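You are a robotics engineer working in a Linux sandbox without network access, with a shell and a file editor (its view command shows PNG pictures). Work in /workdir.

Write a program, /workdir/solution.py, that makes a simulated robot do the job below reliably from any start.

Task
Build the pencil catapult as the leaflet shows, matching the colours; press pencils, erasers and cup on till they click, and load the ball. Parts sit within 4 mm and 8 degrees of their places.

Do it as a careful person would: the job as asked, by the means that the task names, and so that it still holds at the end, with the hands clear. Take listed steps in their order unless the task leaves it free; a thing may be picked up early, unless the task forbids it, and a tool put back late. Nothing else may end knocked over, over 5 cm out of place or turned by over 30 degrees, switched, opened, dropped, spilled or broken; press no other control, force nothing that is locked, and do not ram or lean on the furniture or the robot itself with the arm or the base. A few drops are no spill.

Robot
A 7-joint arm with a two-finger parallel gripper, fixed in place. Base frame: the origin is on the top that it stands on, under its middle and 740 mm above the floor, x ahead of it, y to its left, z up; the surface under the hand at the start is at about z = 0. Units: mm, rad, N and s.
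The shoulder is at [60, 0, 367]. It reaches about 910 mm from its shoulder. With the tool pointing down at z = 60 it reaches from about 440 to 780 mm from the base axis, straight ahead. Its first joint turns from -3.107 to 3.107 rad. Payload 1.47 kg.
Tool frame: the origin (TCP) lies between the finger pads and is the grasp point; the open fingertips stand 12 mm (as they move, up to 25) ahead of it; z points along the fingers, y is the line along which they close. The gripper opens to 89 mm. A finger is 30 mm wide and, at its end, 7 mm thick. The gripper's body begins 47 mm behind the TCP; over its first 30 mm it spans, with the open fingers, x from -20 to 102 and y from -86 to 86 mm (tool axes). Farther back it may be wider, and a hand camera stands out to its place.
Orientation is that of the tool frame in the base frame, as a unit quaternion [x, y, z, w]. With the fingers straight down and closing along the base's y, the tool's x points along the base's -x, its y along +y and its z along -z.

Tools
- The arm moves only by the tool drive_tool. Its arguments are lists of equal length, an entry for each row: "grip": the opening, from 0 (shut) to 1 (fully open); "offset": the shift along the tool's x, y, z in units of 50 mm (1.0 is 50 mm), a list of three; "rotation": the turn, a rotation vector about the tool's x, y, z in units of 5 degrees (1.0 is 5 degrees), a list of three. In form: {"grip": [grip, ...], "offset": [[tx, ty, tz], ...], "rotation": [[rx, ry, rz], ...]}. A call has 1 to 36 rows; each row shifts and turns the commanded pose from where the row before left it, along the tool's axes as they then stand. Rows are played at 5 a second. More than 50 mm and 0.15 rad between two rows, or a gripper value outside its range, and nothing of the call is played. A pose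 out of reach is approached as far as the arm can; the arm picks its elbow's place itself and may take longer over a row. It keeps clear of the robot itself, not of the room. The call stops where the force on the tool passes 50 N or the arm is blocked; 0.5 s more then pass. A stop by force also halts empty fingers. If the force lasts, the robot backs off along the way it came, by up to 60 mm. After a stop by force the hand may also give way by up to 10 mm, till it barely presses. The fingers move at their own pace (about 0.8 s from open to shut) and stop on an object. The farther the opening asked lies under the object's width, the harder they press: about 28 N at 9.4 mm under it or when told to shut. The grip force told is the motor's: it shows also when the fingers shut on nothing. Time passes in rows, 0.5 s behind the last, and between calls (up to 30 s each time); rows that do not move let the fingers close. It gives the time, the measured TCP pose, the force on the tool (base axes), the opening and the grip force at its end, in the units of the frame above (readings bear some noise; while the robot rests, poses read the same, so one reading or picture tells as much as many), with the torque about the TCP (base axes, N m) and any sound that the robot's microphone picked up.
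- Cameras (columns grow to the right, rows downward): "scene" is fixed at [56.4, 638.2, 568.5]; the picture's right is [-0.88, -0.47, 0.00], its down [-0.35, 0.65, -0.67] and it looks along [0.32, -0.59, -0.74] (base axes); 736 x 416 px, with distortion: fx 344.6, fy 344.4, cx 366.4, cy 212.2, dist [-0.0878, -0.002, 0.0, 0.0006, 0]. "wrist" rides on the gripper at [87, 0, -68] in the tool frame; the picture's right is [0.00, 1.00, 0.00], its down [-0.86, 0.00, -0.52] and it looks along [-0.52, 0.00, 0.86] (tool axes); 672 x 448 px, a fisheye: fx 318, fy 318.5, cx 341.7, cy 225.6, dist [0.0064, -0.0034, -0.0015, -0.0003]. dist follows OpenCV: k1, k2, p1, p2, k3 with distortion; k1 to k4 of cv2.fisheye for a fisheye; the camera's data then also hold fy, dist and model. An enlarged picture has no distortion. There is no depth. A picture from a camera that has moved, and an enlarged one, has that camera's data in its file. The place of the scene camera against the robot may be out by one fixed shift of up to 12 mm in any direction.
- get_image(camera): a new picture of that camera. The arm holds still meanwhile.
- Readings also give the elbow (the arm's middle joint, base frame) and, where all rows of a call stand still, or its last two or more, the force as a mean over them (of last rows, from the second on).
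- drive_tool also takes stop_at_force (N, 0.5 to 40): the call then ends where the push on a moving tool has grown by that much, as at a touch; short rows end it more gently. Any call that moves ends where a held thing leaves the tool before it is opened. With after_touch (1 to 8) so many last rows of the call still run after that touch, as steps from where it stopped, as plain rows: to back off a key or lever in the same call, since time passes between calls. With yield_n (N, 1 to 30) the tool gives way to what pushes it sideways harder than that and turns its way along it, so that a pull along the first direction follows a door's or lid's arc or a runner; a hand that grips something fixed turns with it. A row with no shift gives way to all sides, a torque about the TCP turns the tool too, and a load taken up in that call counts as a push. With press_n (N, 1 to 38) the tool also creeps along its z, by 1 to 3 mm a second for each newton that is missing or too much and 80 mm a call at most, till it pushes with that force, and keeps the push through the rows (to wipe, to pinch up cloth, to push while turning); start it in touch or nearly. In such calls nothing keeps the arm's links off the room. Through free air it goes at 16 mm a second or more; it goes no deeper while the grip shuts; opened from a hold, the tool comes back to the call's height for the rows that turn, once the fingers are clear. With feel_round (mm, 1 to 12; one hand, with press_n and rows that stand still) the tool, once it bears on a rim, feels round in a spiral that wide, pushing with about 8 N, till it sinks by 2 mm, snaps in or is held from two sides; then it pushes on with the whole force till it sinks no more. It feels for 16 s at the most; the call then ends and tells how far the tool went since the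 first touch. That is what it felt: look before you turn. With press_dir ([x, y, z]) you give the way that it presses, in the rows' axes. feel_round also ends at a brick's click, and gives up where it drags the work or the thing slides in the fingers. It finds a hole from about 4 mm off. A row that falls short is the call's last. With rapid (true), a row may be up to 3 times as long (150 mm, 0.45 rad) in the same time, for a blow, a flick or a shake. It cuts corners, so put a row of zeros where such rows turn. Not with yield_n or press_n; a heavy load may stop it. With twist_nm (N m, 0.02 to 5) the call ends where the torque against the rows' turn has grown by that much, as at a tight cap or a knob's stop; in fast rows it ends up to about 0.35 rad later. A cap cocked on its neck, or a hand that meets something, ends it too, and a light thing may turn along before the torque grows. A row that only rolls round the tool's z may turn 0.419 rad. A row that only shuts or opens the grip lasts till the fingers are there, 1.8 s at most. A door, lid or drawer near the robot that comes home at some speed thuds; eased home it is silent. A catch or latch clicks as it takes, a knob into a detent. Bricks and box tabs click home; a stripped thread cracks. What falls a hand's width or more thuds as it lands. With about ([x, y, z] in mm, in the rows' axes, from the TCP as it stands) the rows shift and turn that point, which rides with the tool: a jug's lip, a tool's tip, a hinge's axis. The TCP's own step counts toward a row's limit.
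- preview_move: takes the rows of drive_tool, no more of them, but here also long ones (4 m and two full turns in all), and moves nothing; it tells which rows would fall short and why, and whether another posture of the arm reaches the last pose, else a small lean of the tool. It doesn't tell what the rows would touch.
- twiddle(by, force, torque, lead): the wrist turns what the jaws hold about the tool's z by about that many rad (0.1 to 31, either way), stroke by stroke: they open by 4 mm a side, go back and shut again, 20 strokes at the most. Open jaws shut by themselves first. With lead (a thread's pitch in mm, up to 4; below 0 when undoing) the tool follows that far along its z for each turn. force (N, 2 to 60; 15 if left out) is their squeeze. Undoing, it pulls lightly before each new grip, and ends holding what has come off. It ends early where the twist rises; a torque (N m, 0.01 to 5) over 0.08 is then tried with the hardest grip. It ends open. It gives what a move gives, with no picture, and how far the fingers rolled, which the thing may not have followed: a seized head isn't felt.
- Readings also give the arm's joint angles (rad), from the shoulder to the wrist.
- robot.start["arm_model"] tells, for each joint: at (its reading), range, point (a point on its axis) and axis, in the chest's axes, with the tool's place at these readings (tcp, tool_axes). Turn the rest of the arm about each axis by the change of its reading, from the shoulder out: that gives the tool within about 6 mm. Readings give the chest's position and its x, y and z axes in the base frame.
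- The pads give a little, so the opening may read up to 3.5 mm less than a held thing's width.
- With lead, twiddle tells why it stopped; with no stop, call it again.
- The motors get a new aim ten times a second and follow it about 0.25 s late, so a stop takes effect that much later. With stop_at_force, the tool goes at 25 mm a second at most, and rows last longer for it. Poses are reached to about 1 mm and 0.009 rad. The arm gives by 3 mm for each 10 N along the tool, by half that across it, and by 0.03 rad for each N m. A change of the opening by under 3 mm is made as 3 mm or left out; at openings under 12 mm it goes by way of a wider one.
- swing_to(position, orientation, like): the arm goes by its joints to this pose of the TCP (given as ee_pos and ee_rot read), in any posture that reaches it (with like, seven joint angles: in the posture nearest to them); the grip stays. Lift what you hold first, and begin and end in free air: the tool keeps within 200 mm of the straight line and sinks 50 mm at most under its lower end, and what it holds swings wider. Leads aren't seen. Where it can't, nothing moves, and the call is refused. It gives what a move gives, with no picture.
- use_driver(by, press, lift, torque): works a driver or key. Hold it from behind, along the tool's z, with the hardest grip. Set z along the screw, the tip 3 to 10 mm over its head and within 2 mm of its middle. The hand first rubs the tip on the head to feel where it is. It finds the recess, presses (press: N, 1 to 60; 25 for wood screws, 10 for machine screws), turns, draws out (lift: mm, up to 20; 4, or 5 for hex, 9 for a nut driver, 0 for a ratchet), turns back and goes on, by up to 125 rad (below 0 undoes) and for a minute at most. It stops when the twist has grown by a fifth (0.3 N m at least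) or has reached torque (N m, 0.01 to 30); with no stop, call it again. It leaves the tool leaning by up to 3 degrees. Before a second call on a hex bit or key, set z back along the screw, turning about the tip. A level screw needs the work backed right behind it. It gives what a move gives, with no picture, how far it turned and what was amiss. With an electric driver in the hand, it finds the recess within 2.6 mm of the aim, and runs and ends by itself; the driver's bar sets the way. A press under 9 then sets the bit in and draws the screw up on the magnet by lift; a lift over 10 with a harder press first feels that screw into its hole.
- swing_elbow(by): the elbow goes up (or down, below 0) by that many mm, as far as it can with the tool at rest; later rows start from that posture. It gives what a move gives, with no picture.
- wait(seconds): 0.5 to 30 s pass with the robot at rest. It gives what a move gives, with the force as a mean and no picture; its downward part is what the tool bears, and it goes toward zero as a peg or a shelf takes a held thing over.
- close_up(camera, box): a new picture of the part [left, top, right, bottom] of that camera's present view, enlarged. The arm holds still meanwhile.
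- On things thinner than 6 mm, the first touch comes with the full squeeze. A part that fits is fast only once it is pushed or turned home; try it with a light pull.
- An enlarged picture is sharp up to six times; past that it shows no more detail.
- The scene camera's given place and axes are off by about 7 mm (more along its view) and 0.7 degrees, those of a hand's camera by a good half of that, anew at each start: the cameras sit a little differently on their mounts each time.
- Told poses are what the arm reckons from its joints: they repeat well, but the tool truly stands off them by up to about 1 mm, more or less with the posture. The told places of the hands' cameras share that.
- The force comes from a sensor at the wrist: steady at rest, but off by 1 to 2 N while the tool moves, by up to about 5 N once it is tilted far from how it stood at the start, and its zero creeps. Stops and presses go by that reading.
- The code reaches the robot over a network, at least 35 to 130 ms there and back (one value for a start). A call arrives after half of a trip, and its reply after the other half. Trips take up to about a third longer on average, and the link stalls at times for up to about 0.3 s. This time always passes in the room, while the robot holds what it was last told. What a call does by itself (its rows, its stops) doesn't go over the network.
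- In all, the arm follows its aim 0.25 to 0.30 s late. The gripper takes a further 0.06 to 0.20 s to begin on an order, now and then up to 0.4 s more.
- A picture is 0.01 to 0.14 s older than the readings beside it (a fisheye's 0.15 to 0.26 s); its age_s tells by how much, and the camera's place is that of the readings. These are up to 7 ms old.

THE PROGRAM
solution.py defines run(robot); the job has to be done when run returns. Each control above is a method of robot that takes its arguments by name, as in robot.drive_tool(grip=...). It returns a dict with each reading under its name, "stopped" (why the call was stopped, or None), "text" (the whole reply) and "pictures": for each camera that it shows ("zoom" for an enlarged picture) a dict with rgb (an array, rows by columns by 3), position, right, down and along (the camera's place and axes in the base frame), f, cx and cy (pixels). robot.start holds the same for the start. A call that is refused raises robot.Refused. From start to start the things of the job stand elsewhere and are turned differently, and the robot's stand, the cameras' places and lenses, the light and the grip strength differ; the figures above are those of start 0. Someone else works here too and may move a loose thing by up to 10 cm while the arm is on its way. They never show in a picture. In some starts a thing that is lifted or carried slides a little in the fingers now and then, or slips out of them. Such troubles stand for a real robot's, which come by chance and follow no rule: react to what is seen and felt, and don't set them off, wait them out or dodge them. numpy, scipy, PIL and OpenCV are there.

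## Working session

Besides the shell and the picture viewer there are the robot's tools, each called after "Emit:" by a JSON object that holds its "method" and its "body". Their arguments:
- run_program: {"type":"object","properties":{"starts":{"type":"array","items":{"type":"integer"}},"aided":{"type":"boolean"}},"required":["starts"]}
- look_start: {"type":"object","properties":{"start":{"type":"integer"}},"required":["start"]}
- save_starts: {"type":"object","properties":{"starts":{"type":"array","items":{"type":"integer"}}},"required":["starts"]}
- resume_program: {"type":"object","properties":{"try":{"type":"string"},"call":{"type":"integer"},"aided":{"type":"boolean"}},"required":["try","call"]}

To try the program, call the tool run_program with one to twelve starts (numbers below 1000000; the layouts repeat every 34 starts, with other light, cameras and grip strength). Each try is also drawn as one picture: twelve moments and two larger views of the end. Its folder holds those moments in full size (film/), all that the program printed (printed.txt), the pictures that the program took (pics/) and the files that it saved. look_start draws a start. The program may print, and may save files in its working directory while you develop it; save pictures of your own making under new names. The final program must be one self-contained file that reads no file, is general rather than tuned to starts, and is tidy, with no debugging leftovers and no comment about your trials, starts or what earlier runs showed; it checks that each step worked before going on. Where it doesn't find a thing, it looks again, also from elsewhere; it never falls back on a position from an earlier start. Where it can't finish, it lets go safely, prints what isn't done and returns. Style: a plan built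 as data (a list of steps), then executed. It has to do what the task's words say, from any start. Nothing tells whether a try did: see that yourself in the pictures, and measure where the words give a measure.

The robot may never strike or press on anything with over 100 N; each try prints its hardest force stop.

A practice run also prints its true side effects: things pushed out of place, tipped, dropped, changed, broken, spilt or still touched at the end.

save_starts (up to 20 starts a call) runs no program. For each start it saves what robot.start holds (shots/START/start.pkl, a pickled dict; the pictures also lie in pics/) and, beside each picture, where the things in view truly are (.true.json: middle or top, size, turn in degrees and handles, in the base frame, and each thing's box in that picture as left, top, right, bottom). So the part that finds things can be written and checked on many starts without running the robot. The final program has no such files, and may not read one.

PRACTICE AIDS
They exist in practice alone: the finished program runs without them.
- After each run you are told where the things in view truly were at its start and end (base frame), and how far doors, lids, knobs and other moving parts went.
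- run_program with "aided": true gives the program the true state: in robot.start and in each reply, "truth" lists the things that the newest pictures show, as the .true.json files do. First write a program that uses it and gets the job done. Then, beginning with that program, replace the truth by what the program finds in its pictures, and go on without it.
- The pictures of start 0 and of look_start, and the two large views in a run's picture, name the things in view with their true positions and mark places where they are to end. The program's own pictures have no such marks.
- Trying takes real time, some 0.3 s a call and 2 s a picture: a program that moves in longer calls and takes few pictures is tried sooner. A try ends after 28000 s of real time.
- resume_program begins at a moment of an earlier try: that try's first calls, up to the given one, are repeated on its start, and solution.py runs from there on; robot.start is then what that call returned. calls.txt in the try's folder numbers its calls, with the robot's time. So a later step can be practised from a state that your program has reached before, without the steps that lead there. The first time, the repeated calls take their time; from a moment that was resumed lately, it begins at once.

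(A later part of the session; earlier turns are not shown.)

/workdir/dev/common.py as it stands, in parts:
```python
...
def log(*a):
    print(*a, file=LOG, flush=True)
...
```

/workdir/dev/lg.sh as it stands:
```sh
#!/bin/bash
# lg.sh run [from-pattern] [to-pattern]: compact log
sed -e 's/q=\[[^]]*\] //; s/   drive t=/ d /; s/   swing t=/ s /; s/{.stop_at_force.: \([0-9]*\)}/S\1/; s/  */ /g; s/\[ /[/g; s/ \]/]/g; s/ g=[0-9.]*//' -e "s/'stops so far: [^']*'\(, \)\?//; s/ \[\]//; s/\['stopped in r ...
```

Emit:
{"method": "run_program", "body": {"starts": [12,14,34,35,37,40,41,42,43,45,46,48]}}

```text
start 12: the program ran to its end; ended at 973 s after 526 calls; force stops 0; side effects: none; picture: runs/024_start12/film.png
truly, at the start (base frame, mm): black spacer tube middle [374.0, 730.0, 29.0], turned 77.0 degrees; black spacer tube middle [432.0, 171.0, 8.0], turned -90.0 degrees; black spacer tube middle [338.0, 93.0, 29.0], turned 78.0 degrees; black spacer tube middle [345.0, 661.0, 29.0], turned -118.0 degrees; notched bearing block middle [308.0, 600.0, 20.0], turned -90.0 degrees; white keeper bar middle [233.0, 600.0, 24.0], turned -90.0 degrees; notched bearing block middle [308.0, 190.0, 20.0], turned -90.0 degrees; white keeper bar middle [233.0, 190.0, 24.0], turned -90.0 degrees; throwing arm middle [166.0, 400.0, 30.0], turned -90.0 degrees; cork ball middle [246.0, 73.0, 22.0], turned 104.0 degrees; red jumbo pencil middle [378.0, 575.0, 63.0], turned -90.0 degrees; red cap eraser middle [155.0, 124.0, 19.0], turned -124.0 degrees; yellow jumbo pencil middle [378.0, 215.0, 63.0], turned -90.0 degrees; yellow cap eraser middle [188.0, 615.0, 19.0], turned 34.0 degrees; green jumbo pencil middle [378.0, 155.0, 63.0], turned -90.0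 degrees; green cap eraser middle [90.0, 538.0, 8.0], turned 102.0 degrees
truly, at the end (base frame, mm): black spacer tube middle [319.0, 341.0, 47.0], turned 135.0 degrees; black spacer tube middle [247.0, 342.0, 47.0], turned -59.0 degrees; black spacer tube middle [319.0, 397.0, 47.0], turned 13.0 degrees; notched bearing block middle [247.0, 370.0, 74.0], turned 91.0 degrees; white keeper bar middle [247.0, 370.0, 87.0], turned -90.0 degrees; notched bearing block middle [319.0, 371.0, 74.0], turned -92.0 degrees; white keeper bar middle [319.0, 371.0, 87.0], turned -90.0 degrees; throwing arm middle [284.0, 395.0, 80.0], turned -90.0 degrees; cork ball middle [246.0, 73.0, 22.0], turned 104.0 degrees; red jumbo pencil middle [247.0, 398.0, 66.0], turned -45.0 degrees; red cap eraser middle [155.0, 124.0, 19.0], turned -124.0 degrees; yellow cap eraser middle [247.0, 342.0, 111.0], turned 60.0 degrees; green cap eraser middle [319.0, 398.0, 111.0], turned -150.0 degrees; blue cap eraser middle [319.0, 342.0, 111.0], turned 45.0 degrees; orange throwing cup middle [267.0, 724.0, 22.0], turned -45.0 degrees; orange t-shirt middle [344.0, -94.0, 36.0], its own corners (two of the hem, then the upper outer ends) [[348.0, -173.0, 5.0], [340.0, -101.0, 5.0], [442.0, -45.0, 5.0], [267.0, -149.0, 5.0]], the middle of its top edge [367.0, -10.0, 9.0], 20% lying open
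step 7, red eraser on its pencil                      ~~~~~~~^^^^^^^^^^^
  File "solution.py", line 1791, in choose
    raise Trouble(f'no hold serves for the {step.shape.name}')
<run_path>.Trouble: no hold serves for the red eraser

start 14: the program ran to its end; ended at 1112 s after 741 calls; force stops 0; side effects: none; picture: runs/024_start14/film.png
truly, at the start (base frame, mm): black spacer tube middle [423.0, 524.0, 29.0], turned 106.0 degrees; black spacer tube middle [366.0, -149.0, 29.0], turned 139.0 degrees; black spacer tube middle [448.0, -107.0, 29.0], turned 58.0 degrees; black spacer tube middle [453.0, 489.0, 29.0], turned -148.0 degrees; notched bearing block middle [358.0, 400.0, 20.0], turned -90.0 degrees; white keeper bar middle [283.0, 400.0, 24.0], turned -90.0 degrees; notched bearing block middle [326.0, 9.0, 20.0], turned 101.0 degrees; white keeper bar middle [283.0, -10.0, 24.0], turned -90.0 degrees; throwing arm middle [216.0, 200.0, 30.0], turned -90.0 degrees; cork ball middle [280.0, -167.0, 11.0], turned 103.0 degrees; red jumbo pencil middle [428.0, 375.0, 63.0], turned -90.0 degrees; red cap eraser middle [241.0, -128.0, 19.0], turned -36.0 degrees; yellow jumbo pencil middle [428.0, 15.0, 63.0], turned -90.0 degrees; yellow cap eraser middle [242.0, 462.0, 19.0], turned 158.0 degrees; green jumbo pencil middle [428.0, -45.0, 63.0], turned -90.0 degrees; green cap eraser middle [124.0, 392.0, 8.0], turned -92.0 degrees
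truly, at the end (base frame, mm): black spacer tube middle [297.0, 198.0, 47.0], turned 13.0 degrees; black spacer tube middle [297.0, 142.0, 47.0], turned 92.0 degrees; black spacer tube middle [369.0, 143.0, 47.0], turned -20.0 degrees; black spacer tube middle [369.0, 199.0, 47.0], turned -90.0 degrees; notched bearing block middle [297.0, 170.0, 74.0], turned -90.0 degrees; white keeper bar middle [297.0, 171.0, 87.0], turned -90.0 degrees; notched bearing block middle [370.0, 170.0, 74.0], turned 90.0 degrees; white keeper bar middle [370.0, 171.0, 87.0], turned -90.0 degrees; throwing arm middle [334.0, 195.0, 80.0], turned -90.0 degrees; cork ball middle [336.0, 281.0, 104.0], turned 40.0 degrees; red cap eraser middle [297.0, 198.0, 111.0], turned 90.0 degrees; yellow cap eraser middle [297.0, 142.0, 111.0], turned 30.0 degrees; green cap eraser middle [369.0, 198.0, 111.0], turned 75.0 degrees; blue cap eraser middle [369.0, 142.0, 111.0], turned 75.0 degrees; orange throwing cup middle [334.0, 280.0, 94.0], turned -170.0 degrees; catapult base middle [333.0, 195.0, 42.0], turned -90.0 degrees
BUILT 1107.8

start 34: the program ran to its end; ended at 809 s after 553 calls; force stops 0; side effects: none; picture: runs/024_start34/film.png
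truly, at the start (base frame, mm): black spacer tube middle [402.0, 741.0, 29.0], turned -25.0 degrees; black spacer tube middle [271.0, 56.0, 29.0], turned 95.0 degrees; black spacer tube middle [461.0, 143.0, 29.0], turned -24.0 degrees; black spacer tube middle [245.0, 617.0, 29.0], turned -145.0 degrees; notched bearing block middle [370.0, 608.0, 20.0], turned 74.0 degrees; white keeper bar middle [283.0, 600.0, 24.0], turned -90.0 degrees; notched bearing block middle [345.0, 213.0, 20.0], turned 68.0 degrees; white keeper bar middle [283.0, 190.0, 24.0], turned -90.0 degrees; throwing arm middle [216.0, 400.0, 30.0], turned -90.0 degrees; cork ball middle [312.0, 88.0, 22.0], turned -179.0 degrees; red jumbo pencil middle [428.0, 575.0, 63.0], turned -90.0 degrees; red cap eraser middle [196.0, 182.0, 19.0], turned 151.0 degrees; yellow jumbo pencil middle [428.0, 215.0, 63.0], turned -90.0 degrees; yellow cap eraser middle [211.0, 676.0, 19.0], turned -98.0 degrees; green jumbo pencil middle [428.0, 155.0, 63.0], turned -90.0 degrees; green cap eraser middle [204.0, 552.0, 19.0], turned -15.0 degrees
truly, at the end (base frame, mm): black spacer tube middle [297.0, 399.0, 47.0], turned -163.0 degrees; black spacer tube middle [297.0, 342.0, 47.0], turned -126.0 degrees; black spacer tube middle [368.0, 398.0, 47.0], turned 67.0 degrees; notched bearing block middle [297.0, 371.0, 74.0], turned 90.0 degrees; white keeper bar middle [297.0, 371.0, 87.0], turned -91.0 degrees; notched bearing block middle [370.0, 371.0, 74.0], turned -90.0 degrees; white keeper bar middle [369.0, 371.0, 87.0], turned -89.0 degrees; throwing arm middle [334.0, 396.0, 80.0], turned -90.0 degrees; cork ball middle [333.0, 481.0, 103.0], turned -132.0 degrees; red cap eraser middle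 [297.0, 398.0, 111.0], turned 15.0 degrees; yellow cap eraser middle [297.0, 342.0, 111.0], turned 120.0 degrees; green cap eraser middle [369.0, 398.0, 111.0], turned 104.0 degrees; blue cap eraser middle [369.0, 342.0, 111.0], turned -164.0 degrees; orange throwing cup middle [334.0, 482.0, 94.0], turned -165.0 degrees; catapult base middle [333.0, 395.0, 42.0], turned -90.0 degrees; catapult kit board middle [313.0, 395.0, 16.0], turned -90.0 degrees
BUILT 803.9

start 35: the program ran to its end; ended at 717 s after 530 calls; force stops 0; side effects: none; picture: runs/024_start35/film.png
truly, at the start (base frame, mm): black spacer tube middle [268.0, 711.0, 29.0], turned -116.0 degrees; black spacer tube middle [324.0, 80.0, 29.0], turned 150.0 degrees; black spacer tube middle [373.0, 60.0, 29.0], turned -113.0 degrees; black spacer tube middle [290.0, 755.0, 18.0], turned -36.0 degrees; notched bearing block middle [384.0, 345.0, 20.0], turned 103.0 degrees; white keeper bar middle [233.0, 600.0, 24.0], turned -90.0 degrees; notched bearing block middle [308.0, 190.0, 20.0], turned -90.0 degrees; white keeper bar middle [233.0, 190.0, 24.0], turned -90.0 degrees; throwing arm middle [166.0, 400.0, 30.0], turned -90.0 degrees; cork ball middle [229.0, 52.0, 22.0], turned -170.0 degrees; red jumbo pencil middle [378.0, 575.0, 63.0], turned -90.0 degrees; red cap eraser middle [210.0, 120.0, 19.0], turned 172.0 degrees; yellow jumbo pencil middle [378.0, 215.0, 63.0], turned -90.0 degrees; yellow cap eraser middle [66.0, 676.0, 8.0], turned 179.0 degrees; green jumbo pencil middle [378.0, 155.0, 63.0], turned -90.0 degrees; green cap eraser middle [116.0, 586.0, 19.0], turned 168.0 degrees
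truly, at the end (base frame, mm): notched bearing block middle [320.0, 371.0, 74.0], turned 91.0 degrees; white keeper bar middle [247.0, 371.0, 87.0], turned -89.0 degrees; notched bearing block middle [247.0, 370.0, 74.0], turned -89.0 degrees; white keeper bar middle [319.0, 371.0, 87.0], turned -89.0 degrees; throwing arm middle [284.0, 395.0, 80.0], turned -89.0 degrees; cork ball middle [283.0, 478.0, 103.0], turned 95.0 degrees; red cap eraser middle [247.0, 398.0, 111.0], turned 106.0 degrees; yellow cap eraser middle [247.0, 342.0, 111.0], turned 135.0 degrees; green cap eraser middle [319.0, 398.0, 111.0], turned 77.0 degrees; blue cap eraser middle [319.0, 342.0, 111.0], turned -121.0 degrees; orange throwing cup middle [283.0, 480.0, 94.0], turned -141.0 degrees; catapult base middle [283.0, 395.0, 42.0], turned -90.0 degrees; catapult kit board middle [263.0, 395.0, 16.0], turned -90.0 degrees; catapult leaflet middle [533.0, 395.0, 133.0], turned -90.0 degrees
BUILT 712.8

start 37: the program ran to its end; ended at 889 s after 611 calls; force stops 0; side effects: none; picture: runs/024_start37/film.png
truly, at the start (base frame, mm): black spacer tube middle [320.0, 575.0, 8.0], turned -2.0 degrees; black spacer tube middle [417.0, -169.0, 22.0], turned -65.0 degrees; black spacer tube middle [302.0, -77.0, 29.0], turned 63.0 degrees; black spacer tube middle [243.0, 388.0, 29.0], turned -90.0 degrees; notched bearing block middle [350.0, 405.0, 20.0], turned -70.0 degrees; white keeper bar middle [283.0, 400.0, 24.0], turned -90.0 degrees; notched bearing block middle [358.0, -10.0, 20.0], turned -90.0 degrees; white keeper bar middle [283.0, -10.0, 24.0], turned -90.0 degrees; throwing arm middle [216.0, 200.0, 30.0], turned -90.0 degrees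; cork ball middle [308.0, -176.0, 11.0], turned -179.0 degrees; red jumbo pencil middle [428.0, 375.0, 63.0], turned -90.0 degrees; red cap eraser middle [194.0, -22.0, 19.0], turned -97.0 degrees; yellow jumbo pencil middle [428.0, 15.0, 63.0], turned -90.0 degrees; yellow cap eraser middle [202.0, 472.0, 19.0], turned -140.0 degrees; green jumbo pencil middle [428.0, -45.0, 63.0], turned -90.0 degrees; green cap eraser middle [151.0, 367.0, 13.0], turned -180.0 degrees
truly, at the end (base frame, mm): black spacer tube middle [297.0, 198.0, 47.0], turned -59.0 degrees; black spacer tube middle [297.0, 142.0, 47.0], turned 121.0 degrees; black spacer tube middle [369.0, 197.0, 47.0], turned -149.0 degrees; notched bearing block middle [297.0, 170.0, 74.0], turned -89.0 degrees; white keeper bar middle [297.0, 171.0, 87.0], turned -90.0 degrees; notched bearing block middle [369.0, 170.0, 74.0], turned 89.0 degrees; white keeper bar middle [369.0, 171.0, 87.0], turned -89.0 degrees; throwing arm middle [333.0, 194.0, 80.0], turned -89.0 degrees; cork ball middle [331.0, 279.0, 104.0], turned 142.0 degrees; red cap eraser middle [297.0, 198.0, 111.0], turned 76.0 degrees; yellow cap eraser middle [297.0, 142.0, 111.0], turned 15.0 degrees; green cap eraser middle [369.0, 198.0, 111.0], turned 46.0 degrees; blue cap eraser middle [369.0, 142.0, 111.0], turned 46.0 degrees; orange throwing cup middle [332.0, 280.0, 94.0], turned 129.0 degrees; catapult base middle [333.0, 195.0, 42.0], turned -90.0 degrees; catapult kit board middle [313.0, 195.0, 16.0], turned -90.0 degrees
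BUILT 884.5

start 40: the program ran to its end; ended at 751 s after 530 calls; force stops 0; side effects: none; picture: runs/024_start40/film.png
truly, at the start (base frame, mm): black spacer tube middle [260.0, 671.0, 8.0], turned 63.0 degrees; black spacer tube middle [458.0, 35.0, 29.0], turned -128.0 degrees; black spacer tube middle [457.0, -9.0, 29.0], turned -28.0 degrees; black spacer tube middle [325.0, 586.0, 29.0], turned 167.0 degrees; notched bearing block middle [441.0, 245.0, 20.0], turned 78.0 degrees; white keeper bar middle [283.0, 500.0, 24.0], turned -90.0 degrees; notched bearing block middle [358.0, 90.0, 20.0], turned -90.0 degrees; white keeper bar middle [283.0, 90.0, 24.0], turned -90.0 degrees; throwing arm middle [216.0, 300.0, 30.0], turned -90.0 degrees; cork ball middle [327.0, -20.0, 22.0], turned -152.0 degrees; red jumbo pencil middle [428.0, 475.0, 63.0], turned -90.0 degrees; red cap eraser middle [226.0, 70.0, 19.0], turned 175.0 degrees; yellow jumbo pencil middle [428.0, 115.0, 63.0], turned -90.0 degrees; yellow cap eraser middle [109.0, 561.0, 8.0], turned 147.0 degrees; green jumbo pencil middle [428.0, 55.0, 63.0], turned -90.0 degrees; green cap eraser middle [110.0, 486.0, 8.0], turned 78.0 degrees
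truly, at the end (base frame, mm): black spacer tube middle [297.0, 297.0, 47.0], turned 75.0 degrees; black spacer tube middle [370.0, 242.0, 47.0], turned -124.0 degrees; black spacer tube middle [297.0, 242.0, 47.0], turned -10.0 degrees; black spacer tube middle [369.0, 299.0, 47.0], turned 84.0 degrees; notched bearing block middle [370.0, 270.0, 74.0], turned 89.0 degrees; white keeper bar middle [297.0, 271.0, 87.0], turned -91.0 degrees; notched bearing block middle [297.0, 271.0, 74.0], turned -89.0 degrees; white keeper bar middle [369.0, 271.0, 87.0], turned -90.0 degrees; throwing arm middle [334.0, 295.0, 80.0], turned -90.0 degrees; cork ball middle [336.0, 380.0, 104.0], turned -111.0 degrees; red cap eraser middle [297.0, 298.0, 111.0], turned 61.0 degrees; yellow cap eraser middle [297.0, 242.0, 111.0], turned 46.0 degrees; green cap eraser middle [369.0, 298.0, 111.0], turned 88.0 degrees; blue cap eraser middle [369.0, 242.0, 111.0], turned -103.0 degrees; orange throwing cup middle [334.0, 381.0, 94.0], turned 48.0 degrees; catapult base middle [333.0, 295.0, 42.0], turned -90.0 degrees
BUILT 746.4

start 41: the program ran to its end; ended at 748 s after 538 calls; force stops 0; side effects: none; picture: runs/024_start41/film.png
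truly, at the start (base frame, mm): black spacer tube middle [461.0, 507.0, 29.0], turned 65.0 degrees; black spacer tube middle [461.0, -39.0, 29.0], turned 30.0 degrees; black spacer tube middle [406.0, -100.0, 29.0], turned -30.0 degrees; black spacer tube middle [264.0, 538.0, 29.0], turned -116.0 degrees; notched bearing block middle [358.0, 450.0, 20.0], turned -90.0 degrees; white keeper bar middle [283.0, 450.0, 24.0], turned -90.0 degrees; notched bearing block middle [452.0, 154.0, 20.0], turned 93.0 degrees; white keeper bar middle [283.0, 40.0, 24.0], turned -90.0 degrees; throwing arm middle [216.0, 250.0, 30.0], turned -90.0 degrees; cork ball middle [277.0, -89.0, 22.0], turned 52.0 degrees; red jumbo pencil middle [428.0, 425.0, 63.0], turned -90.0 degrees; red cap eraser middle [203.0, -32.0, 19.0], turned 41.0 degrees; yellow jumbo pencil middle [428.0, 65.0, 63.0], turned -90.0 degrees; yellow cap eraser middle [171.0, 516.0, 19.0], turned -25.0 degrees; green jumbo pencil middle [428.0, 5.0, 63.0], turned -90.0 degrees; green cap eraser middle [149.0, 436.0, 8.0], turned 163.0 degrees
truly, at the end (base frame, mm): black spacer tube middle [370.0, 249.0, 47.0], turned -69.0 degrees; black spacer tube middle [298.0, 193.0, 47.0], turned -97.0 degrees; black spacer tube middle [296.0, 249.0, 47.0], turned -169.0 degrees; notched bearing block middle [298.0, 222.0, 74.0], turned -90.0 degrees; white keeper bar middle [297.0, 221.0, 87.0], turned -91.0 degrees; notched bearing block middle [370.0, 221.0, 74.0], turned 89.0 degrees; white keeper bar middle [369.0, 221.0, 87.0], turned -90.0 degrees; throwing arm middle [334.0, 246.0, 80.0], turned -90.0 degrees; cork ball middle [335.0, 329.0, 103.0], turned -59.0 degrees; red cap eraser middle [297.0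, 249.0, 111.0], turned 45.0 degrees; yellow cap eraser middle [297.0, 193.0, 111.0], turned 45.0 degrees; green cap eraser middle [369.0, 249.0, 111.0], turned 90.0 degrees; blue cap eraser middle [369.0, 193.0, 111.0], turned -91.0 degrees; orange throwing cup middle [334.0, 331.0, 94.0], turned -23.0 degrees; catapult base middle [333.0, 246.0, 42.0], turned -90.0 degrees; catapult kit board middle [313.0, 245.0, 16.0], turned -90.0 degrees
BUILT 742.7

start 42: the program ran to its end; ended at 788 s after 562 calls; force stops 0; side effects: none; picture: runs/024_start42/film.png
truly, at the start (base frame, mm): black spacer tube middle [333.0, 728.0, 29.0], turned -172.0 degrees; black spacer tube middle [406.0, 57.0, 29.0], turned -176.0 degrees; black spacer tube middle [277.0, 47.0, 29.0], turned 176.0 degrees; black spacer tube middle [273.0, 659.0, 29.0], turned -126.0 degrees; notched bearing block middle [323.0, 562.0, 20.0], turned -79.0 degrees; white keeper bar middle [233.0, 600.0, 24.0], turned -90.0 degrees; notched bearing block middle [296.0, 228.0, 20.0], turned 83.0 degrees; white keeper bar middle [233.0, 190.0, 24.0], turned -90.0 degrees; throwing arm middle [166.0, 399.0, 30.0], turned -90.0 degrees; cork ball middle [322.0, 135.0, 22.0], turned 117.0 degrees; red jumbo pencil middle [378.0, 575.0, 63.0], turned -90.0 degrees; red cap eraser middle [175.0, 98.0, 19.0], turned 68.0 degrees; yellow jumbo pencil middle [378.0, 215.0, 63.0], turned -90.0 degrees; yellow cap eraser middle [190.0, 624.0, 19.0], turned -143.0 degrees; green jumbo pencil middle [378.0, 155.0, 63.0], turned -90.0 degrees; green cap eraser middle [153.0, 575.0, 30.0], turned -90.0 degrees
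truly, at the end (base frame, mm): black spacer tube middle [248.0, 398.0, 47.0], turned 141.0 degrees; black spacer tube middle [319.0, 342.0, 47.0], turned -77.0 degrees; black spacer tube middle [247.0, 343.0, 47.0], turned -61.0 degrees; black spacer tube middle [319.0, 398.0, 47.0], turned -81.0 degrees; notched bearing block middle [247.0, 371.0, 74.0], turned 91.0 degrees; white keeper bar middle [248.0, 371.0, 87.0], turned -91.0 degrees; notched bearing block middle [320.0, 371.0, 74.0], turned -90.0 degrees; white keeper bar middle [319.0, 371.0, 87.0], turned -90.0 degrees; throwing arm middle [284.0, 395.0, 80.0], turned -90.0 degrees; cork ball middle [284.0, 480.0, 103.0], turned 146.0 degrees; red cap eraser middle [247.0, 398.0, 111.0], turned 15.0 degrees; yellow cap eraser middle [247.0, 342.0, 111.0], turned 76.0 degrees; green cap eraser middle [319.0, 398.0, 111.0], turned -75.0 degrees; blue cap eraser middle [319.0, 342.0, 111.0], turned 60.0 degrees; orange throwing cup middle [283.0, 481.0, 94.0], turned -2.0 degrees; catapult base middle [283.0, 395.0, 42.0], turned -90.0 degrees
BUILT 783.3

start 43: the program ran to its end; ended at 752 s after 556 calls; force stops 0; side effects: none; picture: runs/024_start43/film.png
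truly, at the start (base frame, mm): black spacer tube middle [448.0, 674.0, 8.0], turned -7.0 degrees; black spacer tube middle [397.0, -69.0, 22.0], turned -72.0 degrees; black spacer tube middle [336.0, -33.0, 29.0], turned -68.0 degrees; black spacer tube middle [462.0, 578.0, 29.0], turned -146.0 degrees; notched bearing block middle [358.0, 500.0, 20.0], turned -90.0 degrees; white keeper bar middle [283.0, 500.0, 24.0], turned -90.0 degrees; notched bearing block middle [358.0, 90.0, 20.0], turned -90.0 degrees; white keeper bar middle [283.0, 90.0, 24.0], turned -90.0 degrees; throwing arm middle [216.0, 300.0, 30.0], turned -90.0 degrees; cork ball middle [296.0, -28.0, 22.0], turned 147.0 degrees; red jumbo pencil middle [428.0, 475.0, 63.0], turned -90.0 degrees; red cap eraser middle [216.0, -7.0, 19.0], turned 176.0 degrees; yellow jumbo pencil middle [428.0, 115.0, 63.0], turned -90.0 degrees; yellow cap eraser middle [190.0, 571.0, 19.0], turned 126.0 degrees; green jumbo pencil middle [428.0, 55.0, 63.0], turned -90.0 degrees; green cap eraser middle [203.0, 475.0, 30.0], turned -90.0 degrees
truly, at the end (base frame, mm): black spacer tube middle [297.0, 298.0, 47.0], turned 30.0 degrees; black spacer tube middle [369.0, 298.0, 47.0], turned 106.0 degrees; notched bearing block middle [297.0, 271.0, 74.0], turned -89.0 degrees; white keeper bar middle [297.0, 271.0, 87.0], turned -90.0 degrees; notched bearing block middle [370.0, 271.0, 74.0], turned -91.0 degrees; white keeper bar middle [369.0, 271.0, 87.0], turned -89.0 degrees; throwing arm middle [333.0, 296.0, 80.0], turned -90.0 degrees; cork ball middle [333.0, 380.0, 103.0], turned 177.0 degrees; red cap eraser middle [297.0, 298.0, 111.0], turned 60.0 degrees; yellow cap eraser middle [297.0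, 242.0, 111.0], turned 135.0 degrees; green cap eraser middle [369.0, 298.0, 111.0], turned -120.0 degrees; blue cap eraser middle [369.0, 242.0, 111.0], turned -59.0 degrees; orange throwing cup middle [333.0, 381.0, 94.0], turned -19.0 degrees; catapult base middle [333.0, 295.0, 42.0], turned -90.0 degrees; catapult kit board middle [313.0, 295.0, 16.0], turned -90.0 degrees; catapult leaflet middle [583.0, 295.0, 133.0], turned -90.0 degrees
BUILT 747.5

start 45: the program ran to its end; ended at 668 s after 527 calls; force stops 0; side effects: none; picture: runs/024_start45/film.png
truly, at the start (base frame, mm): black spacer tube middle [322.0, 691.0, 29.0], turned -4.0 degrees; black spacer tube middle [438.0, 12.0, 29.0], turned -76.0 degrees; black spacer tube middle [403.0, 53.0, 29.0], turned -175.0 degrees; black spacer tube middle [245.0, 720.0, 8.0], turned -67.0 degrees; notched bearing block middle [358.0, 550.0, 20.0], turned -90.0 degrees; white keeper bar middle [283.0, 550.0, 24.0], turned -90.0 degrees; notched bearing block middle [358.0, 140.0, 20.0], turned -90.0 degrees; white keeper bar middle [283.0, 140.0, 24.0], turned -90.0 degrees; throwing arm middle [216.0, 350.0, 30.0], turned -90.0 degrees; cork ball middle [313.0, 12.0, 22.0], turned -38.0 degrees; red jumbo pencil middle [428.0, 525.0, 63.0], turned -90.0 degrees; red cap eraser middle [223.0, 99.0, 19.0], turned 33.0 degrees; yellow jumbo pencil middle [428.0, 165.0, 63.0], turned -90.0 degrees; yellow cap eraser middle [115.0, 556.0, 8.0], turned 153.0 degrees; green jumbo pencil middle [428.0, 105.0, 63.0], turned -90.0 degrees; green cap eraser middle [203.0, 525.0, 30.0], turned -90.0 degrees
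truly, at the end (base frame, mm): black spacer tube middle [297.0, 293.0, 47.0], turned 75.0 degrees; black spacer tube middle [369.0, 349.0, 47.0], turned -60.0 degrees; black spacer tube middle [369.0, 292.0, 47.0], turned -159.0 degrees; black spacer tube middle [297.0, 347.0, 47.0], turned -105.0 degrees; notched bearing block middle [298.0, 319.0, 74.0], turned -90.0 degrees; white keeper bar middle [298.0, 320.0, 87.0], turned -90.0 degrees; notched bearing block middle [369.0, 320.0, 74.0], turned -90.0 degrees; white keeper bar middle [370.0, 320.0, 87.0], turned -90.0 degrees; throwing arm middle [333.0, 345.0, 80.0], turned -90.0 degrees; cork ball middle [334.0, 429.0, 103.0], turned -22.0 degrees; red cap eraser middle [297.0, 348.0, 111.0], turned 105.0 degrees; yellow cap eraser middle [297.0, 292.0, 111.0], turned 31.0 degrees; green cap eraser middle [369.0, 348.0, 111.0], turned -150.0 degrees; blue cap eraser middle [369.0, 292.0, 111.0], turned 45.0 degrees; orange throwing cup middle [333.0, 430.0, 94.0], turned -169.0 degrees; catapult base middle [333.0, 345.0, 42.0], turned -90.0 degrees
BUILT 663.4

start 46: the program ran to its end; ended at 855 s after 584 calls; force stops 0; side effects: none; picture: runs/024_start46/film.png
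truly, at the start (base frame, mm): black spacer tube middle [374.0, 730.0, 29.0], turned 77.0 degrees; black spacer tube middle [432.0, 171.0, 8.0], turned -90.0 degrees; black spacer tube middle [338.0, 93.0, 29.0], turned 78.0 degrees; black spacer tube middle [345.0, 661.0, 29.0], turned -118.0 degrees; notched bearing block middle [308.0, 600.0, 20.0], turned -90.0 degrees; white keeper bar middle [233.0, 600.0, 24.0], turned -90.0 degrees; notched bearing block middle [308.0, 190.0, 20.0], turned -90.0 degrees; white keeper bar middle [233.0, 190.0, 24.0], turned -90.0 degrees; throwing arm middle [166.0, 400.0, 30.0], turned -90.0 degrees; cork ball middle [246.0, 73.0, 22.0], turned 104.0 degrees; red jumbo pencil middle [378.0, 575.0, 63.0], turned -90.0 degrees; red cap eraser middle [155.0, 124.0, 19.0], turned -124.0 degrees; yellow jumbo pencil middle [378.0, 215.0, 63.0], turned -90.0 degrees; yellow cap eraser middle [188.0, 615.0, 19.0], turned 34.0 degrees; green jumbo pencil middle [378.0, 155.0, 63.0], turned -90.0 degrees; green cap eraser middle [90.0, 538.0, 8.0], turned 102.0 degrees
truly, at the end (base frame, mm): black spacer tube middle [247.0, 398.0, 47.0], turned -89.0 degrees; black spacer tube middle [248.0, 342.0, 47.0], turned -22.0 degrees; black spacer tube middle [319.0, 399.0, 47.0], turned -136.0 degrees; notched bearing block middle [247.0, 371.0, 74.0], turned 90.0 degrees; white keeper bar middle [247.0, 371.0, 87.0], turned -92.0 degrees; notched bearing block middle [320.0, 371.0, 74.0], turned -91.0 degrees; white keeper bar middle [318.0, 371.0, 87.0], turned -90.0 degrees; throwing arm middle [283.0, 396.0, 80.0], turned -91.0 degrees; cork ball middle [284.0, 481.0, 103.0], turned 129.0 degrees; red cap eraser middle [247.0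, 399.0, 111.0], turned 122.0 degrees; yellow cap eraser middle [247.0, 342.0, 111.0], turned 61.0 degrees; green cap eraser middle [319.0, 398.0, 111.0], turned 89.0 degrees; blue cap eraser middle [319.0, 342.0, 111.0], turned 46.0 degrees; orange throwing cup middle [284.0, 481.0, 94.0], turned -13.0 degrees; catapult base middle [283.0, 395.0, 42.0], turned -90.0 degrees; catapult kit board middle [263.0, 395.0, 16.0], turned -90.0 degrees
BUILT 850.0

start 48: the program ran to its end; ended at 1152 s after 777 calls; force stops 0; side effects: none; picture: runs/024_start48/film.png
truly, at the start (base frame, mm): black spacer tube middle [423.0, 524.0, 29.0], turned 106.0 degrees; black spacer tube middle [366.0, -149.0, 29.0], turned 139.0 degrees; black spacer tube middle [448.0, -107.0, 29.0], turned 58.0 degrees; black spacer tube middle [453.0, 489.0, 29.0], turned -148.0 degrees; notched bearing block middle [358.0, 400.0, 20.0], turned -90.0 degrees; white keeper bar middle [283.0, 400.0, 24.0], turned -90.0 degrees; notched bearing block middle [326.0, 9.0, 20.0], turned 101.0 degrees; white keeper bar middle [283.0, -10.0, 24.0], turned -90.0 degrees; throwing arm middle [216.0, 200.0, 30.0], turned -90.0 degrees; cork ball middle [280.0, -167.0, 11.0], turned 103.0 degrees; red jumbo pencil middle [428.0, 375.0, 63.0], turned -90.0 degrees; red cap eraser middle [241.0, -128.0, 19.0], turned -36.0 degrees; yellow jumbo pencil middle [428.0, 15.0, 63.0], turned -90.0 degrees; yellow cap eraser middle [242.0, 462.0, 19.0], turned 158.0 degrees; green jumbo pencil middle [428.0, -45.0, 63.0], turned -90.0 degrees; green cap eraser middle [124.0, 392.0, 8.0], turned -92.0 degrees
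truly, at the end (base frame, mm): black spacer tube middle [298.0, 198.0, 47.0], turned 119.0 degrees; black spacer tube middle [369.0, 199.0, 47.0], turned -115.0 degrees; notched bearing block middle [298.0, 171.0, 74.0], turned -90.0 degrees; white keeper bar middle [298.0, 171.0, 87.0], turned -90.0 degrees; notched bearing block middle [370.0, 171.0, 74.0], turned -90.0 degrees; white keeper bar middle [370.0, 170.0, 87.0], turned -90.0 degrees; throwing arm middle [334.0, 196.0, 80.0], turned -90.0 degrees; cork ball middle [336.0, 281.0, 104.0], turned 43.0 degrees; red cap eraser middle [297.0, 199.0, 111.0], turned 120.0 degrees; yellow cap eraser middle [297.0, 143.0, 111.0], turned 150.0 degrees; green cap eraser middle [369.0, 199.0, 111.0], turned 46.0 degrees; blue cap eraser middle [369.0, 143.0, 111.0], turned 73.0 degrees; orange throwing cup middle [334.0, 281.0, 94.0], turned -172.0 degrees; catapult base middle [333.0, 196.0, 42.0], turned -90.0 degrees; catapult kit board middle [313.0, 195.0, 16.0], turned -90.0 degrees; catapult leaflet middle [577.0, 216.0, 133.0], turned -89.0 degrees
BUILT 1147.2
```

```bash
cd /workdir; cat > dev/tl.sh <<'EOF'
#!/bin/bash
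for d in /workdir/runs/$1_start*; do echo "== ${d##*/}"; awk '/^## /{s=substr($0,9,28)} /TROUBLE|SLID.*sup=0.[89]|SLID.*sup=1|REGRIP/{t=$0; sub(/^ */,"",t); if(t~/REGRIP/) t="regrip"; print s": "substr(t,1,90)}' $d/log.txt | uniq -c | sed 's/^ *//'; done
EOF
chmod +x dev/tl.sh; dev/tl.sh 024
```

```text
== 024_start12
1 7, blue eraser on its pencil: regrip
1 7, yellow eraser on its penc: regrip
8 7, red eraser on its pencil: TROUBLE no hold serves for the red eraser
== 024_start14
1 4, block on blue and green: TROUBLE the block did not come up
1 4, block on blue and green: TROUBLE the block slipped out of the fingers
1 4, block on blue and green: TROUBLE a swing was stopped: the held thing left the tool; the commanded pose is now the m
1 4, block on blue and green: TROUBLE the block slipped out of the fingers
1 7, blue eraser on its pencil: regrip
1 7, green eraser on its penci: TROUBLE a swing was stopped: the held thing left the tool; the commanded pose is now the m
1 7, green eraser on its penci: TROUBLE the green eraser slipped out of the fingers
2 7, green eraser on its penci: regrip
1 7, red eraser on its pencil: regrip
1 7, red eraser on its pencil: TROUBLE the red eraser was not gripped
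1 7, red eraser on its pencil: regrip
1 7, red eraser on its pencil: TROUBLE the red eraser is not where it was
1 7, red eraser on its pencil: regrip
== 024_start34
1 7, green eraser on its penci: regrip
1 7, red eraser on its pencil: regrip
== 024_start35
1 7, red eraser on its pencil: regrip
== 024_start37
1 7, green eraser on its penci: regrip
1 7, red eraser on its pencil: regrip
1 9, ball in the cup: TROUBLE no hold serves for the ball
== 024_start40
1 7, red eraser on its pencil: regrip
1 7, red eraser on its pencil: fit#88 SLID red eraser v107 sup=0.93 n=29 d=[1.12 1.18 1.68] [-0.45 -1.07  0.45]
== 024_start41
1 2, blue pencil in its socket: fit#4 SLID blue pencil v16 sup=0.85 n=51 d=[-0.25  1.16  1.68] [-0.11 -1.76  0.  ]
1 7, green eraser on its penci: regrip
== 024_start42
1 7, blue eraser on its pencil: TROUBLE the blue eraser is not where it was
1 7, blue eraser on its pencil: regrip
1 7, red eraser on its pencil: regrip
== 024_start43
1 7, red eraser on its pencil: regrip
1 8, cup on the arm's peg: TROUBLE the cup was not gripped
1 8, cup on the arm's peg: TROUBLE the cup is not where it was
== 024_start45
1 3, tube on the yellow pencil: TROUBLE the tube is not where it was
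1 8, cup on the arm's peg: regrip
== 024_start46
1 7, blue eraser on its pencil: regrip
1 7, green eraser on its penci: regrip
1 7, yellow eraser on its penc: regrip
1 7, red eraser on its pencil: regrip
== 024_start48
1 3, tube on the red pencil: TROUBLE the tube is nowhere in sight
1 3, tube on the red pencil: TROUBLE the tube has slid too far in the fingers
1 4, block on yellow and red: TROUBLE the block is not where it was
1 7, blue eraser on its pencil: regrip
1 7, red eraser on its pencil: regrip
```

```bash
cd /workdir; W=170 dev/lg.sh 024_start48 "tube on the red" "block on blue" | grep -v "^ s " | cut -c1-190 | head -70; ls runs/024_start48/ | head -40 | tr '\n' ' '
```

```text
## step 3, tube on the red pencil
 search v[60, 61, 62, 63, 64, 65, 66, 67] 10.0s [('tube', None)]
 search v[68, 69, 70, 71, 72, 73, 74, 75] 11.4s [('tube', None)]
 TROUBLE the tube is nowhere in sight
 search v[76, 77, 78, 79, 80, 81, 82, 83] 9.5s [('tube', [35.0, -353.0, 23.0])]
 plan tube at [35. -353. 23.] axis [-0.08 0.38 0.92] c=3.6 op=32.4 pick z[0.03 -0.14 -0.99] place z[0.07 -0.25 -0.97] x[0.25 -0.93 0.26] held [4. 0. 39.] 62.5s
 d 509.2 [36.2 -358.6 100.8] F=[0.4 -0.3 0.8] op=32.0 
 d 510.5 [36.2 -358.6 100.8] F=[0.4 -0.3 0.7] op=32.0 
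 fit#37 measure tube v[84, 86] sup=0.76/0.75 n=86 d=[1.53 -1.52 -3.65] [8.72 -0.26 0.87] at [38.25 -359.27 2.21]
 fit#38 measure tube v[84, 86] sup=0.72/0.72 n=88 d=[-1.48 0.03 -0.06] [-0.11 4.98 -1.24] at [35.18 -359.28 2.09]
 fit#39 measure tube v[84, 86] sup=0.74/0.74 n=86 d=[-0.04 0.04 1.63] [-14.09 -5.26 0.] at [38.25 -359.28 2.24]
 fit#40 measure tube v[84, 86] sup=0.42/0.41 n=98 d=[-9.34 -4.52 0.06] [-10.11 21.3 12.05] at [11.02 -364.23 14.13]
 fit#41 measure tube v[84, 86] sup=0.31/0.31 n=96 d=[7.66 -1.83 -0.41] [-0. 6.21 4.35] at [26.69 -358.18 20.94]
 fit#42 measure tube v[84, 86] sup=0.37/0.37 n=104 d=[6.01 -5.6 -1.06] [-6.77 -14.44 17.87] at [39.59 -373.64 6.65]
 fit#43 measure tube v[84, 86] sup=0.21/0.21 n=120 d=[0.3 -1.24 -0.77] [4.58 -4.58 34.81] at [33.88 -373.67 16.76]
 fit#44 measure tube v[84, 86] sup=0.47/0.46 n=100 d=[-0.62 -1.17 -1.34] [-0.22 -4.7 5.6] at [38.32 -369.74 6.79]
 fit#45 measure tube v[84, 86] sup=0.51/0.51 n=118 d=[-0.31 1.79 -1.47] [14.2 -0. 12.14] at [40.07 -370.07 13.62]
 fit#46 measure tube v[84, 86] sup=0.41/0.41 n=90 d=[-0.07 -3.22 -0.36] [-2.02 19.73 -18.33] at [38.43 -370.17 5.99]
 fit#47 measure tube v[84, 86] sup=0.47/0.46 n=98 d=[-0.82 3.31 2.96] [-5.86 -5.86 -32.42] at [39.64 -368.91 24.82]
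 fit#48 measure tube v[84, 86] sup=0.36/0.35 n=120 d=[8.34 0.22 3.01] [-1.66 -21.98 -1.98] at [61.93 -355.56 16.93]
 fit#49 measure tube v[84, 86] sup=0.36/0.36 n=96 d=[8.18 -0.32 2.51] [0. 10.5 2.52] at [62.34 -354.54 18.69]
 fit#50 measure tube v[84, 86] sup=0.30/0.30 n=94 d=[-1.68 -6.94 3.6] [4.34 20.27 20.74] at [36.19 -349.37 10.48]
 fit#51 measure tube v[84, 86] sup=0.24/0.24 n=120 d=[-0.03 -1.73 -0.76] [4.57 -4.57 36.3] at [39.28 -339.22 20.53]
 fit#52 measure tube v[84, 86] sup=0.26/0.26 n=76 d=[-3.62 -45.02 -27.57] [45.52 -15.3 -18.23] at [39.5 -383.58 -5.85]
 fit#53 measure tube v[84, 86] sup=0.52/0.51 n=118 d=[-0.31 1.79 -1.47] [14.18 -0. 12.16] at [32.65 -336.35 22.28]
 fit#54 measure tube v[84, 86] sup=0.28/0.28 n=96 d=[2.3 -7.39 3.64] [3.1 -15.3 -15.5] at [35.57 -350.3 10.45]
 fit#55 measure tube v[84, 86] sup=0.45/0.45 n=120 d=[-0.93 4.86 2.61] [-5.82 -5.82 -29.3] at [31.03 -333.15 19.59]
 fit#56 measure tube v[84, 86] sup=0.71/0.71 n=88 d=[-0.02 0.01 0.] [-0.06 0.15 -0.04] at [35.12 -359.29 2.1]
 plan tube at [35. -355. 19.] axis [0. 0.24 0.97] c=3.8 op=32.4 pick z[0. 0.02 -1.] place z[0.22 -0.13 -0.97] x[0.84 -0.48 0.26] held [-9. 0. 43.] 1.6s
 d 516.7 [95.2 -351.7 138.3] F=[0.3 -0.2 1.] op=32.0 
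 d 518.1 [34.9 -351.1 103.3] F=[0.3 -0.1 0.7] op=32.0 
 fit#57 measure tube v[87, 89] sup=0.60/0.42 n=95 d=[-0.87 2.24 4.09] [-5.23 -1.72 0.45] at [34.8 -358.6 6.66]
 fit#58 measure tube v[87, 89] sup=0.63/0.54 n=100 d=[-0.18 2.08 4.05] [-2.13 1.48 -0.58] at [34.13 -357.15 10.93]
 fit#59 measure tube v[87, 89] sup=0.62/0.46 n=98 d=[-0.05 0.01 5.7] [-19.35 -1.36 0.] at [34.68 -358.6 6.71]
 fit#60 measure tube v[87, 89] sup=0.26/0.22 n=119 d=[-1.81 -2.5 3.31] [-3.78 -6.09 4.51] at [20.22 -357.04 14.]
 fit#61 measure tube v[87, 89] sup=0.38/0.35 n=111 d=[9.38 1.42 7.88] [-0. -8.69 5.35] at [26.17 -352.95 28.64]
 fit#62 measure tube v[87, 89] sup=0.23/0.16 n=106 d=[3.13 -0.14 1.75] [6.23 -5.95 -0.24] at [29.05 -361.11 11.84]
 fit#63 measure tube v[87, 89] sup=0.40/0.25 n=100 d=[-4.45 1.87 -1.44] [-5.45 5.45 11.23] at [20.07 -365.52 24.38]
 fit#64 measure tube v[87, 89] sup=0.37/0.19 n=121 d=[-1.38 -0.03 -4.84] [-21.26 5.93 -7.07] at [30.14 -369.41 13.02]
 fit#65 measure tube v[87, 89] sup=0.39/0.28 n=123 d=[-1.6 -0.66 -4.65] [8.5 0. -10.28] at [29.54 -370.7 16.18]
 fit#66 measure tube v[87, 89] sup=0.34/0.26 n=123 d=[0. -9.97 -6.81] [-4.74 -8.05 2.79] at [45.88 -372.66 7.5]
 fit#67 measure tube v[87, 89] sup=0.27/0.18 n=100 d=[0.33 -5.54 -2.33] [-3.3 -3.3 9.12] at [49.02 -368.65 22.57]
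 fit#68 measure tube v[87, 89] sup=0.29/0.24 n=123 d=[8.13 -0.94 3.52] [-7.02 7.46 -8.37] at [54.24 -357.02 14.07]
 fit#69 measure tube v[87, 89] sup=0.29/0.24 n=112 d=[4.77 -2.77 0.49] [0. 26.59 -0.82] at [54.99 -355.73 15.97]
 fit#70 measure tube v[87, 89] sup=0.46/0.33 n=124 d=[-1.69 6.21 7.3] [-18.76 21.84 2.59] at [36.46 -341.24 14.18]
 fit#71 measure tube v[87, 89] sup=0.41/0.27 n=100 d=[-4.53 1.76 -1.41] [-5.46 5.46 10.9] at [39.65 -336.34 19.66]
 fit#72 measure tube v[87, 89] sup=0.43/0.36 n=123 d=[-0.44 5.74 7.3] [-29.66 -1.9 -2.26] at [34.75 -340.8 14.07]
 fit#73 measure tube v[87, 89] sup=0.36/0.25 n=123 d=[-1.11 1.95 -1.69] [-6.82 -0. -8.52] at [35.83 -333.29 19.66]
 fit#74 measure tube v[87, 89] sup=0.21/0.13 n=124 d=[0.2 -0.69 5.35] [-6.66 -24.47 -15.01] at [33.2 -343.87 13.83]
 fit#75 measure tube v[87, 89] sup=0.29/0.19 n=100 d=[0.41 -5.58 -2.29] [-3.42 -3.42 9.43] at [20.29 -347.98 19.67]
 fit#76 measure tube v[87, 89] sup=0.67/0.59 n=94 d=[-1.03 0.1 0.19] [-0.11 3.29 -1.29] at [32. -357.07 11.16]
 plan tube at [33. -351. 28.] axis [0.06 0.37 0.93] c=2.6 op=32.4 pick z[-0.09 -0.11 -0.99] place z[0.13 -0.22 -0.97] x[0.48 -0.84 0.26] held [4. 0. 39.] 1.8s
 d 522.7 [36.3 -356.6 101.] F=[0.1 -0.3 1.] op=32.0 
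 d 523.9 [36.3 -356.6 100.9] F=[-0.1 -0.3 1.1] op=32.0 
 fit#77 measure tube v[90, 92] sup=0.80/0.79 n=88 d=[0.87 -0.27 -0.49] [0.69 -4.41 1.7] at [34.34 -357.15 10.57]
 fit#78 measure tube v[90, 92] sup=0.81/0.81 n=88 d=[0.05 -0.06 -0.17] [0.23 -0.15 0.06] at [34.44 -357.14 10.38]
 fit#79 measure tube v[90, 92] sup=0.84/0.84 n=86 d=[-0.09 -4.32 1.61] [-14.28 -2.1 0.] at [34.54 -359.52 2.17]
 fit#80 measure tube v[90, 92] sup=0.36/0.34 n=110 d=[-7.65 4.19 7.06] [-5.87 19.26 6.99] at [9.87 -349.39 28.08]
 fit#81 measure tube v[90, 92] sup=0.48/0.47 n=94 d=[-0.66 6.47 10.01] [-0. -1.29 0.94] at [15.52 -344.63 36.81]
 fit#82 measure tube v[90, 92] sup=0.41/0.41 n=108 d=[5.86 -2.74 1.47] [-3.9 -4.96 7.46] at [32.57 -365.07 17.22]
 fit#83 measure tube v[90, 92] sup=0.38/0.37 n=118 d=[1.79 -1.65 -8.15] [10.25 -10.25 22.83] at [29.39 -368.49 14.71]
 fit#84 measure tube v[90, 92] sup=0.53/0.52 n=110 d=[-0.25 3.6 -1.86] [-9.54 3.66 -4.36] at [31.97 -362.48 16.37]
 fit#85 measure tube v[90, 92] sup=0.59/0.59 n=116 d=[-1.15 -1.72 -8.21] [17.18 -0. -8.] at [30.39 -369.37 13.75]
 fit#86 measure tube v[90, 92] sup=0.31/0.30 n=106 d=[-5.1 -0.6 2.68] [3.52 10.14 -5.58] at [35.36 -361.07 16.41]
 fit#87 measure tube v[90, 92] sup=0.24/0.24 n=96 d=[-1.85 -2.42 -2.43] [-12.84 -12.84 -0.03] at [44.08 -365.2 30.31]
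 fit#88 measure tube v[90, 92] sup=0.38/0.37 n=120 d=[8.65 -1.9 -1.12] [-7.03 -7.02 -8.37] at [57.31 -356.07 16.59]
 fit#89 measure tube v[90, 92] sup=0.45/0.45 n=94 d=[6.55 4.99 8.27] [0. -10.44 6.38] at [57.93 -343.85 38.69]
 fit#90 measure tube v[90, 92] sup=0.48/0.47 n=96 d=[-0.35 4.75 0.63] [15.46 12.15 23.27] at [35.89 -331.07 18.5]
 fit#91 measure tube v[90, 92] sup=0.38/0.38 n=118 d=[2.17 -1.65 -7.95] [10.16 -10.16 22.34] at [42.67 -336.46 23.56]
 fit#92 measure tube v[90, 92] sup=0.55/0.55 n=118 d=[-0.17 3.81 3.52] [-29.87 -0.41 -0.49] at [34. -340.88 14.]
calls.txt ck0.txt ck1.txt ck10.txt ck11.txt ck12.txt ck13.txt ck14.txt ck15.txt ck16.txt ck17.txt ck18.txt ck19.txt ck2.txt ck3.txt ck4.txt ck5.txt ck6.txt ck7.txt ck8.txt ck9.txt film film.png log.txt pics printed.txt rec.pkl solution.py 
```

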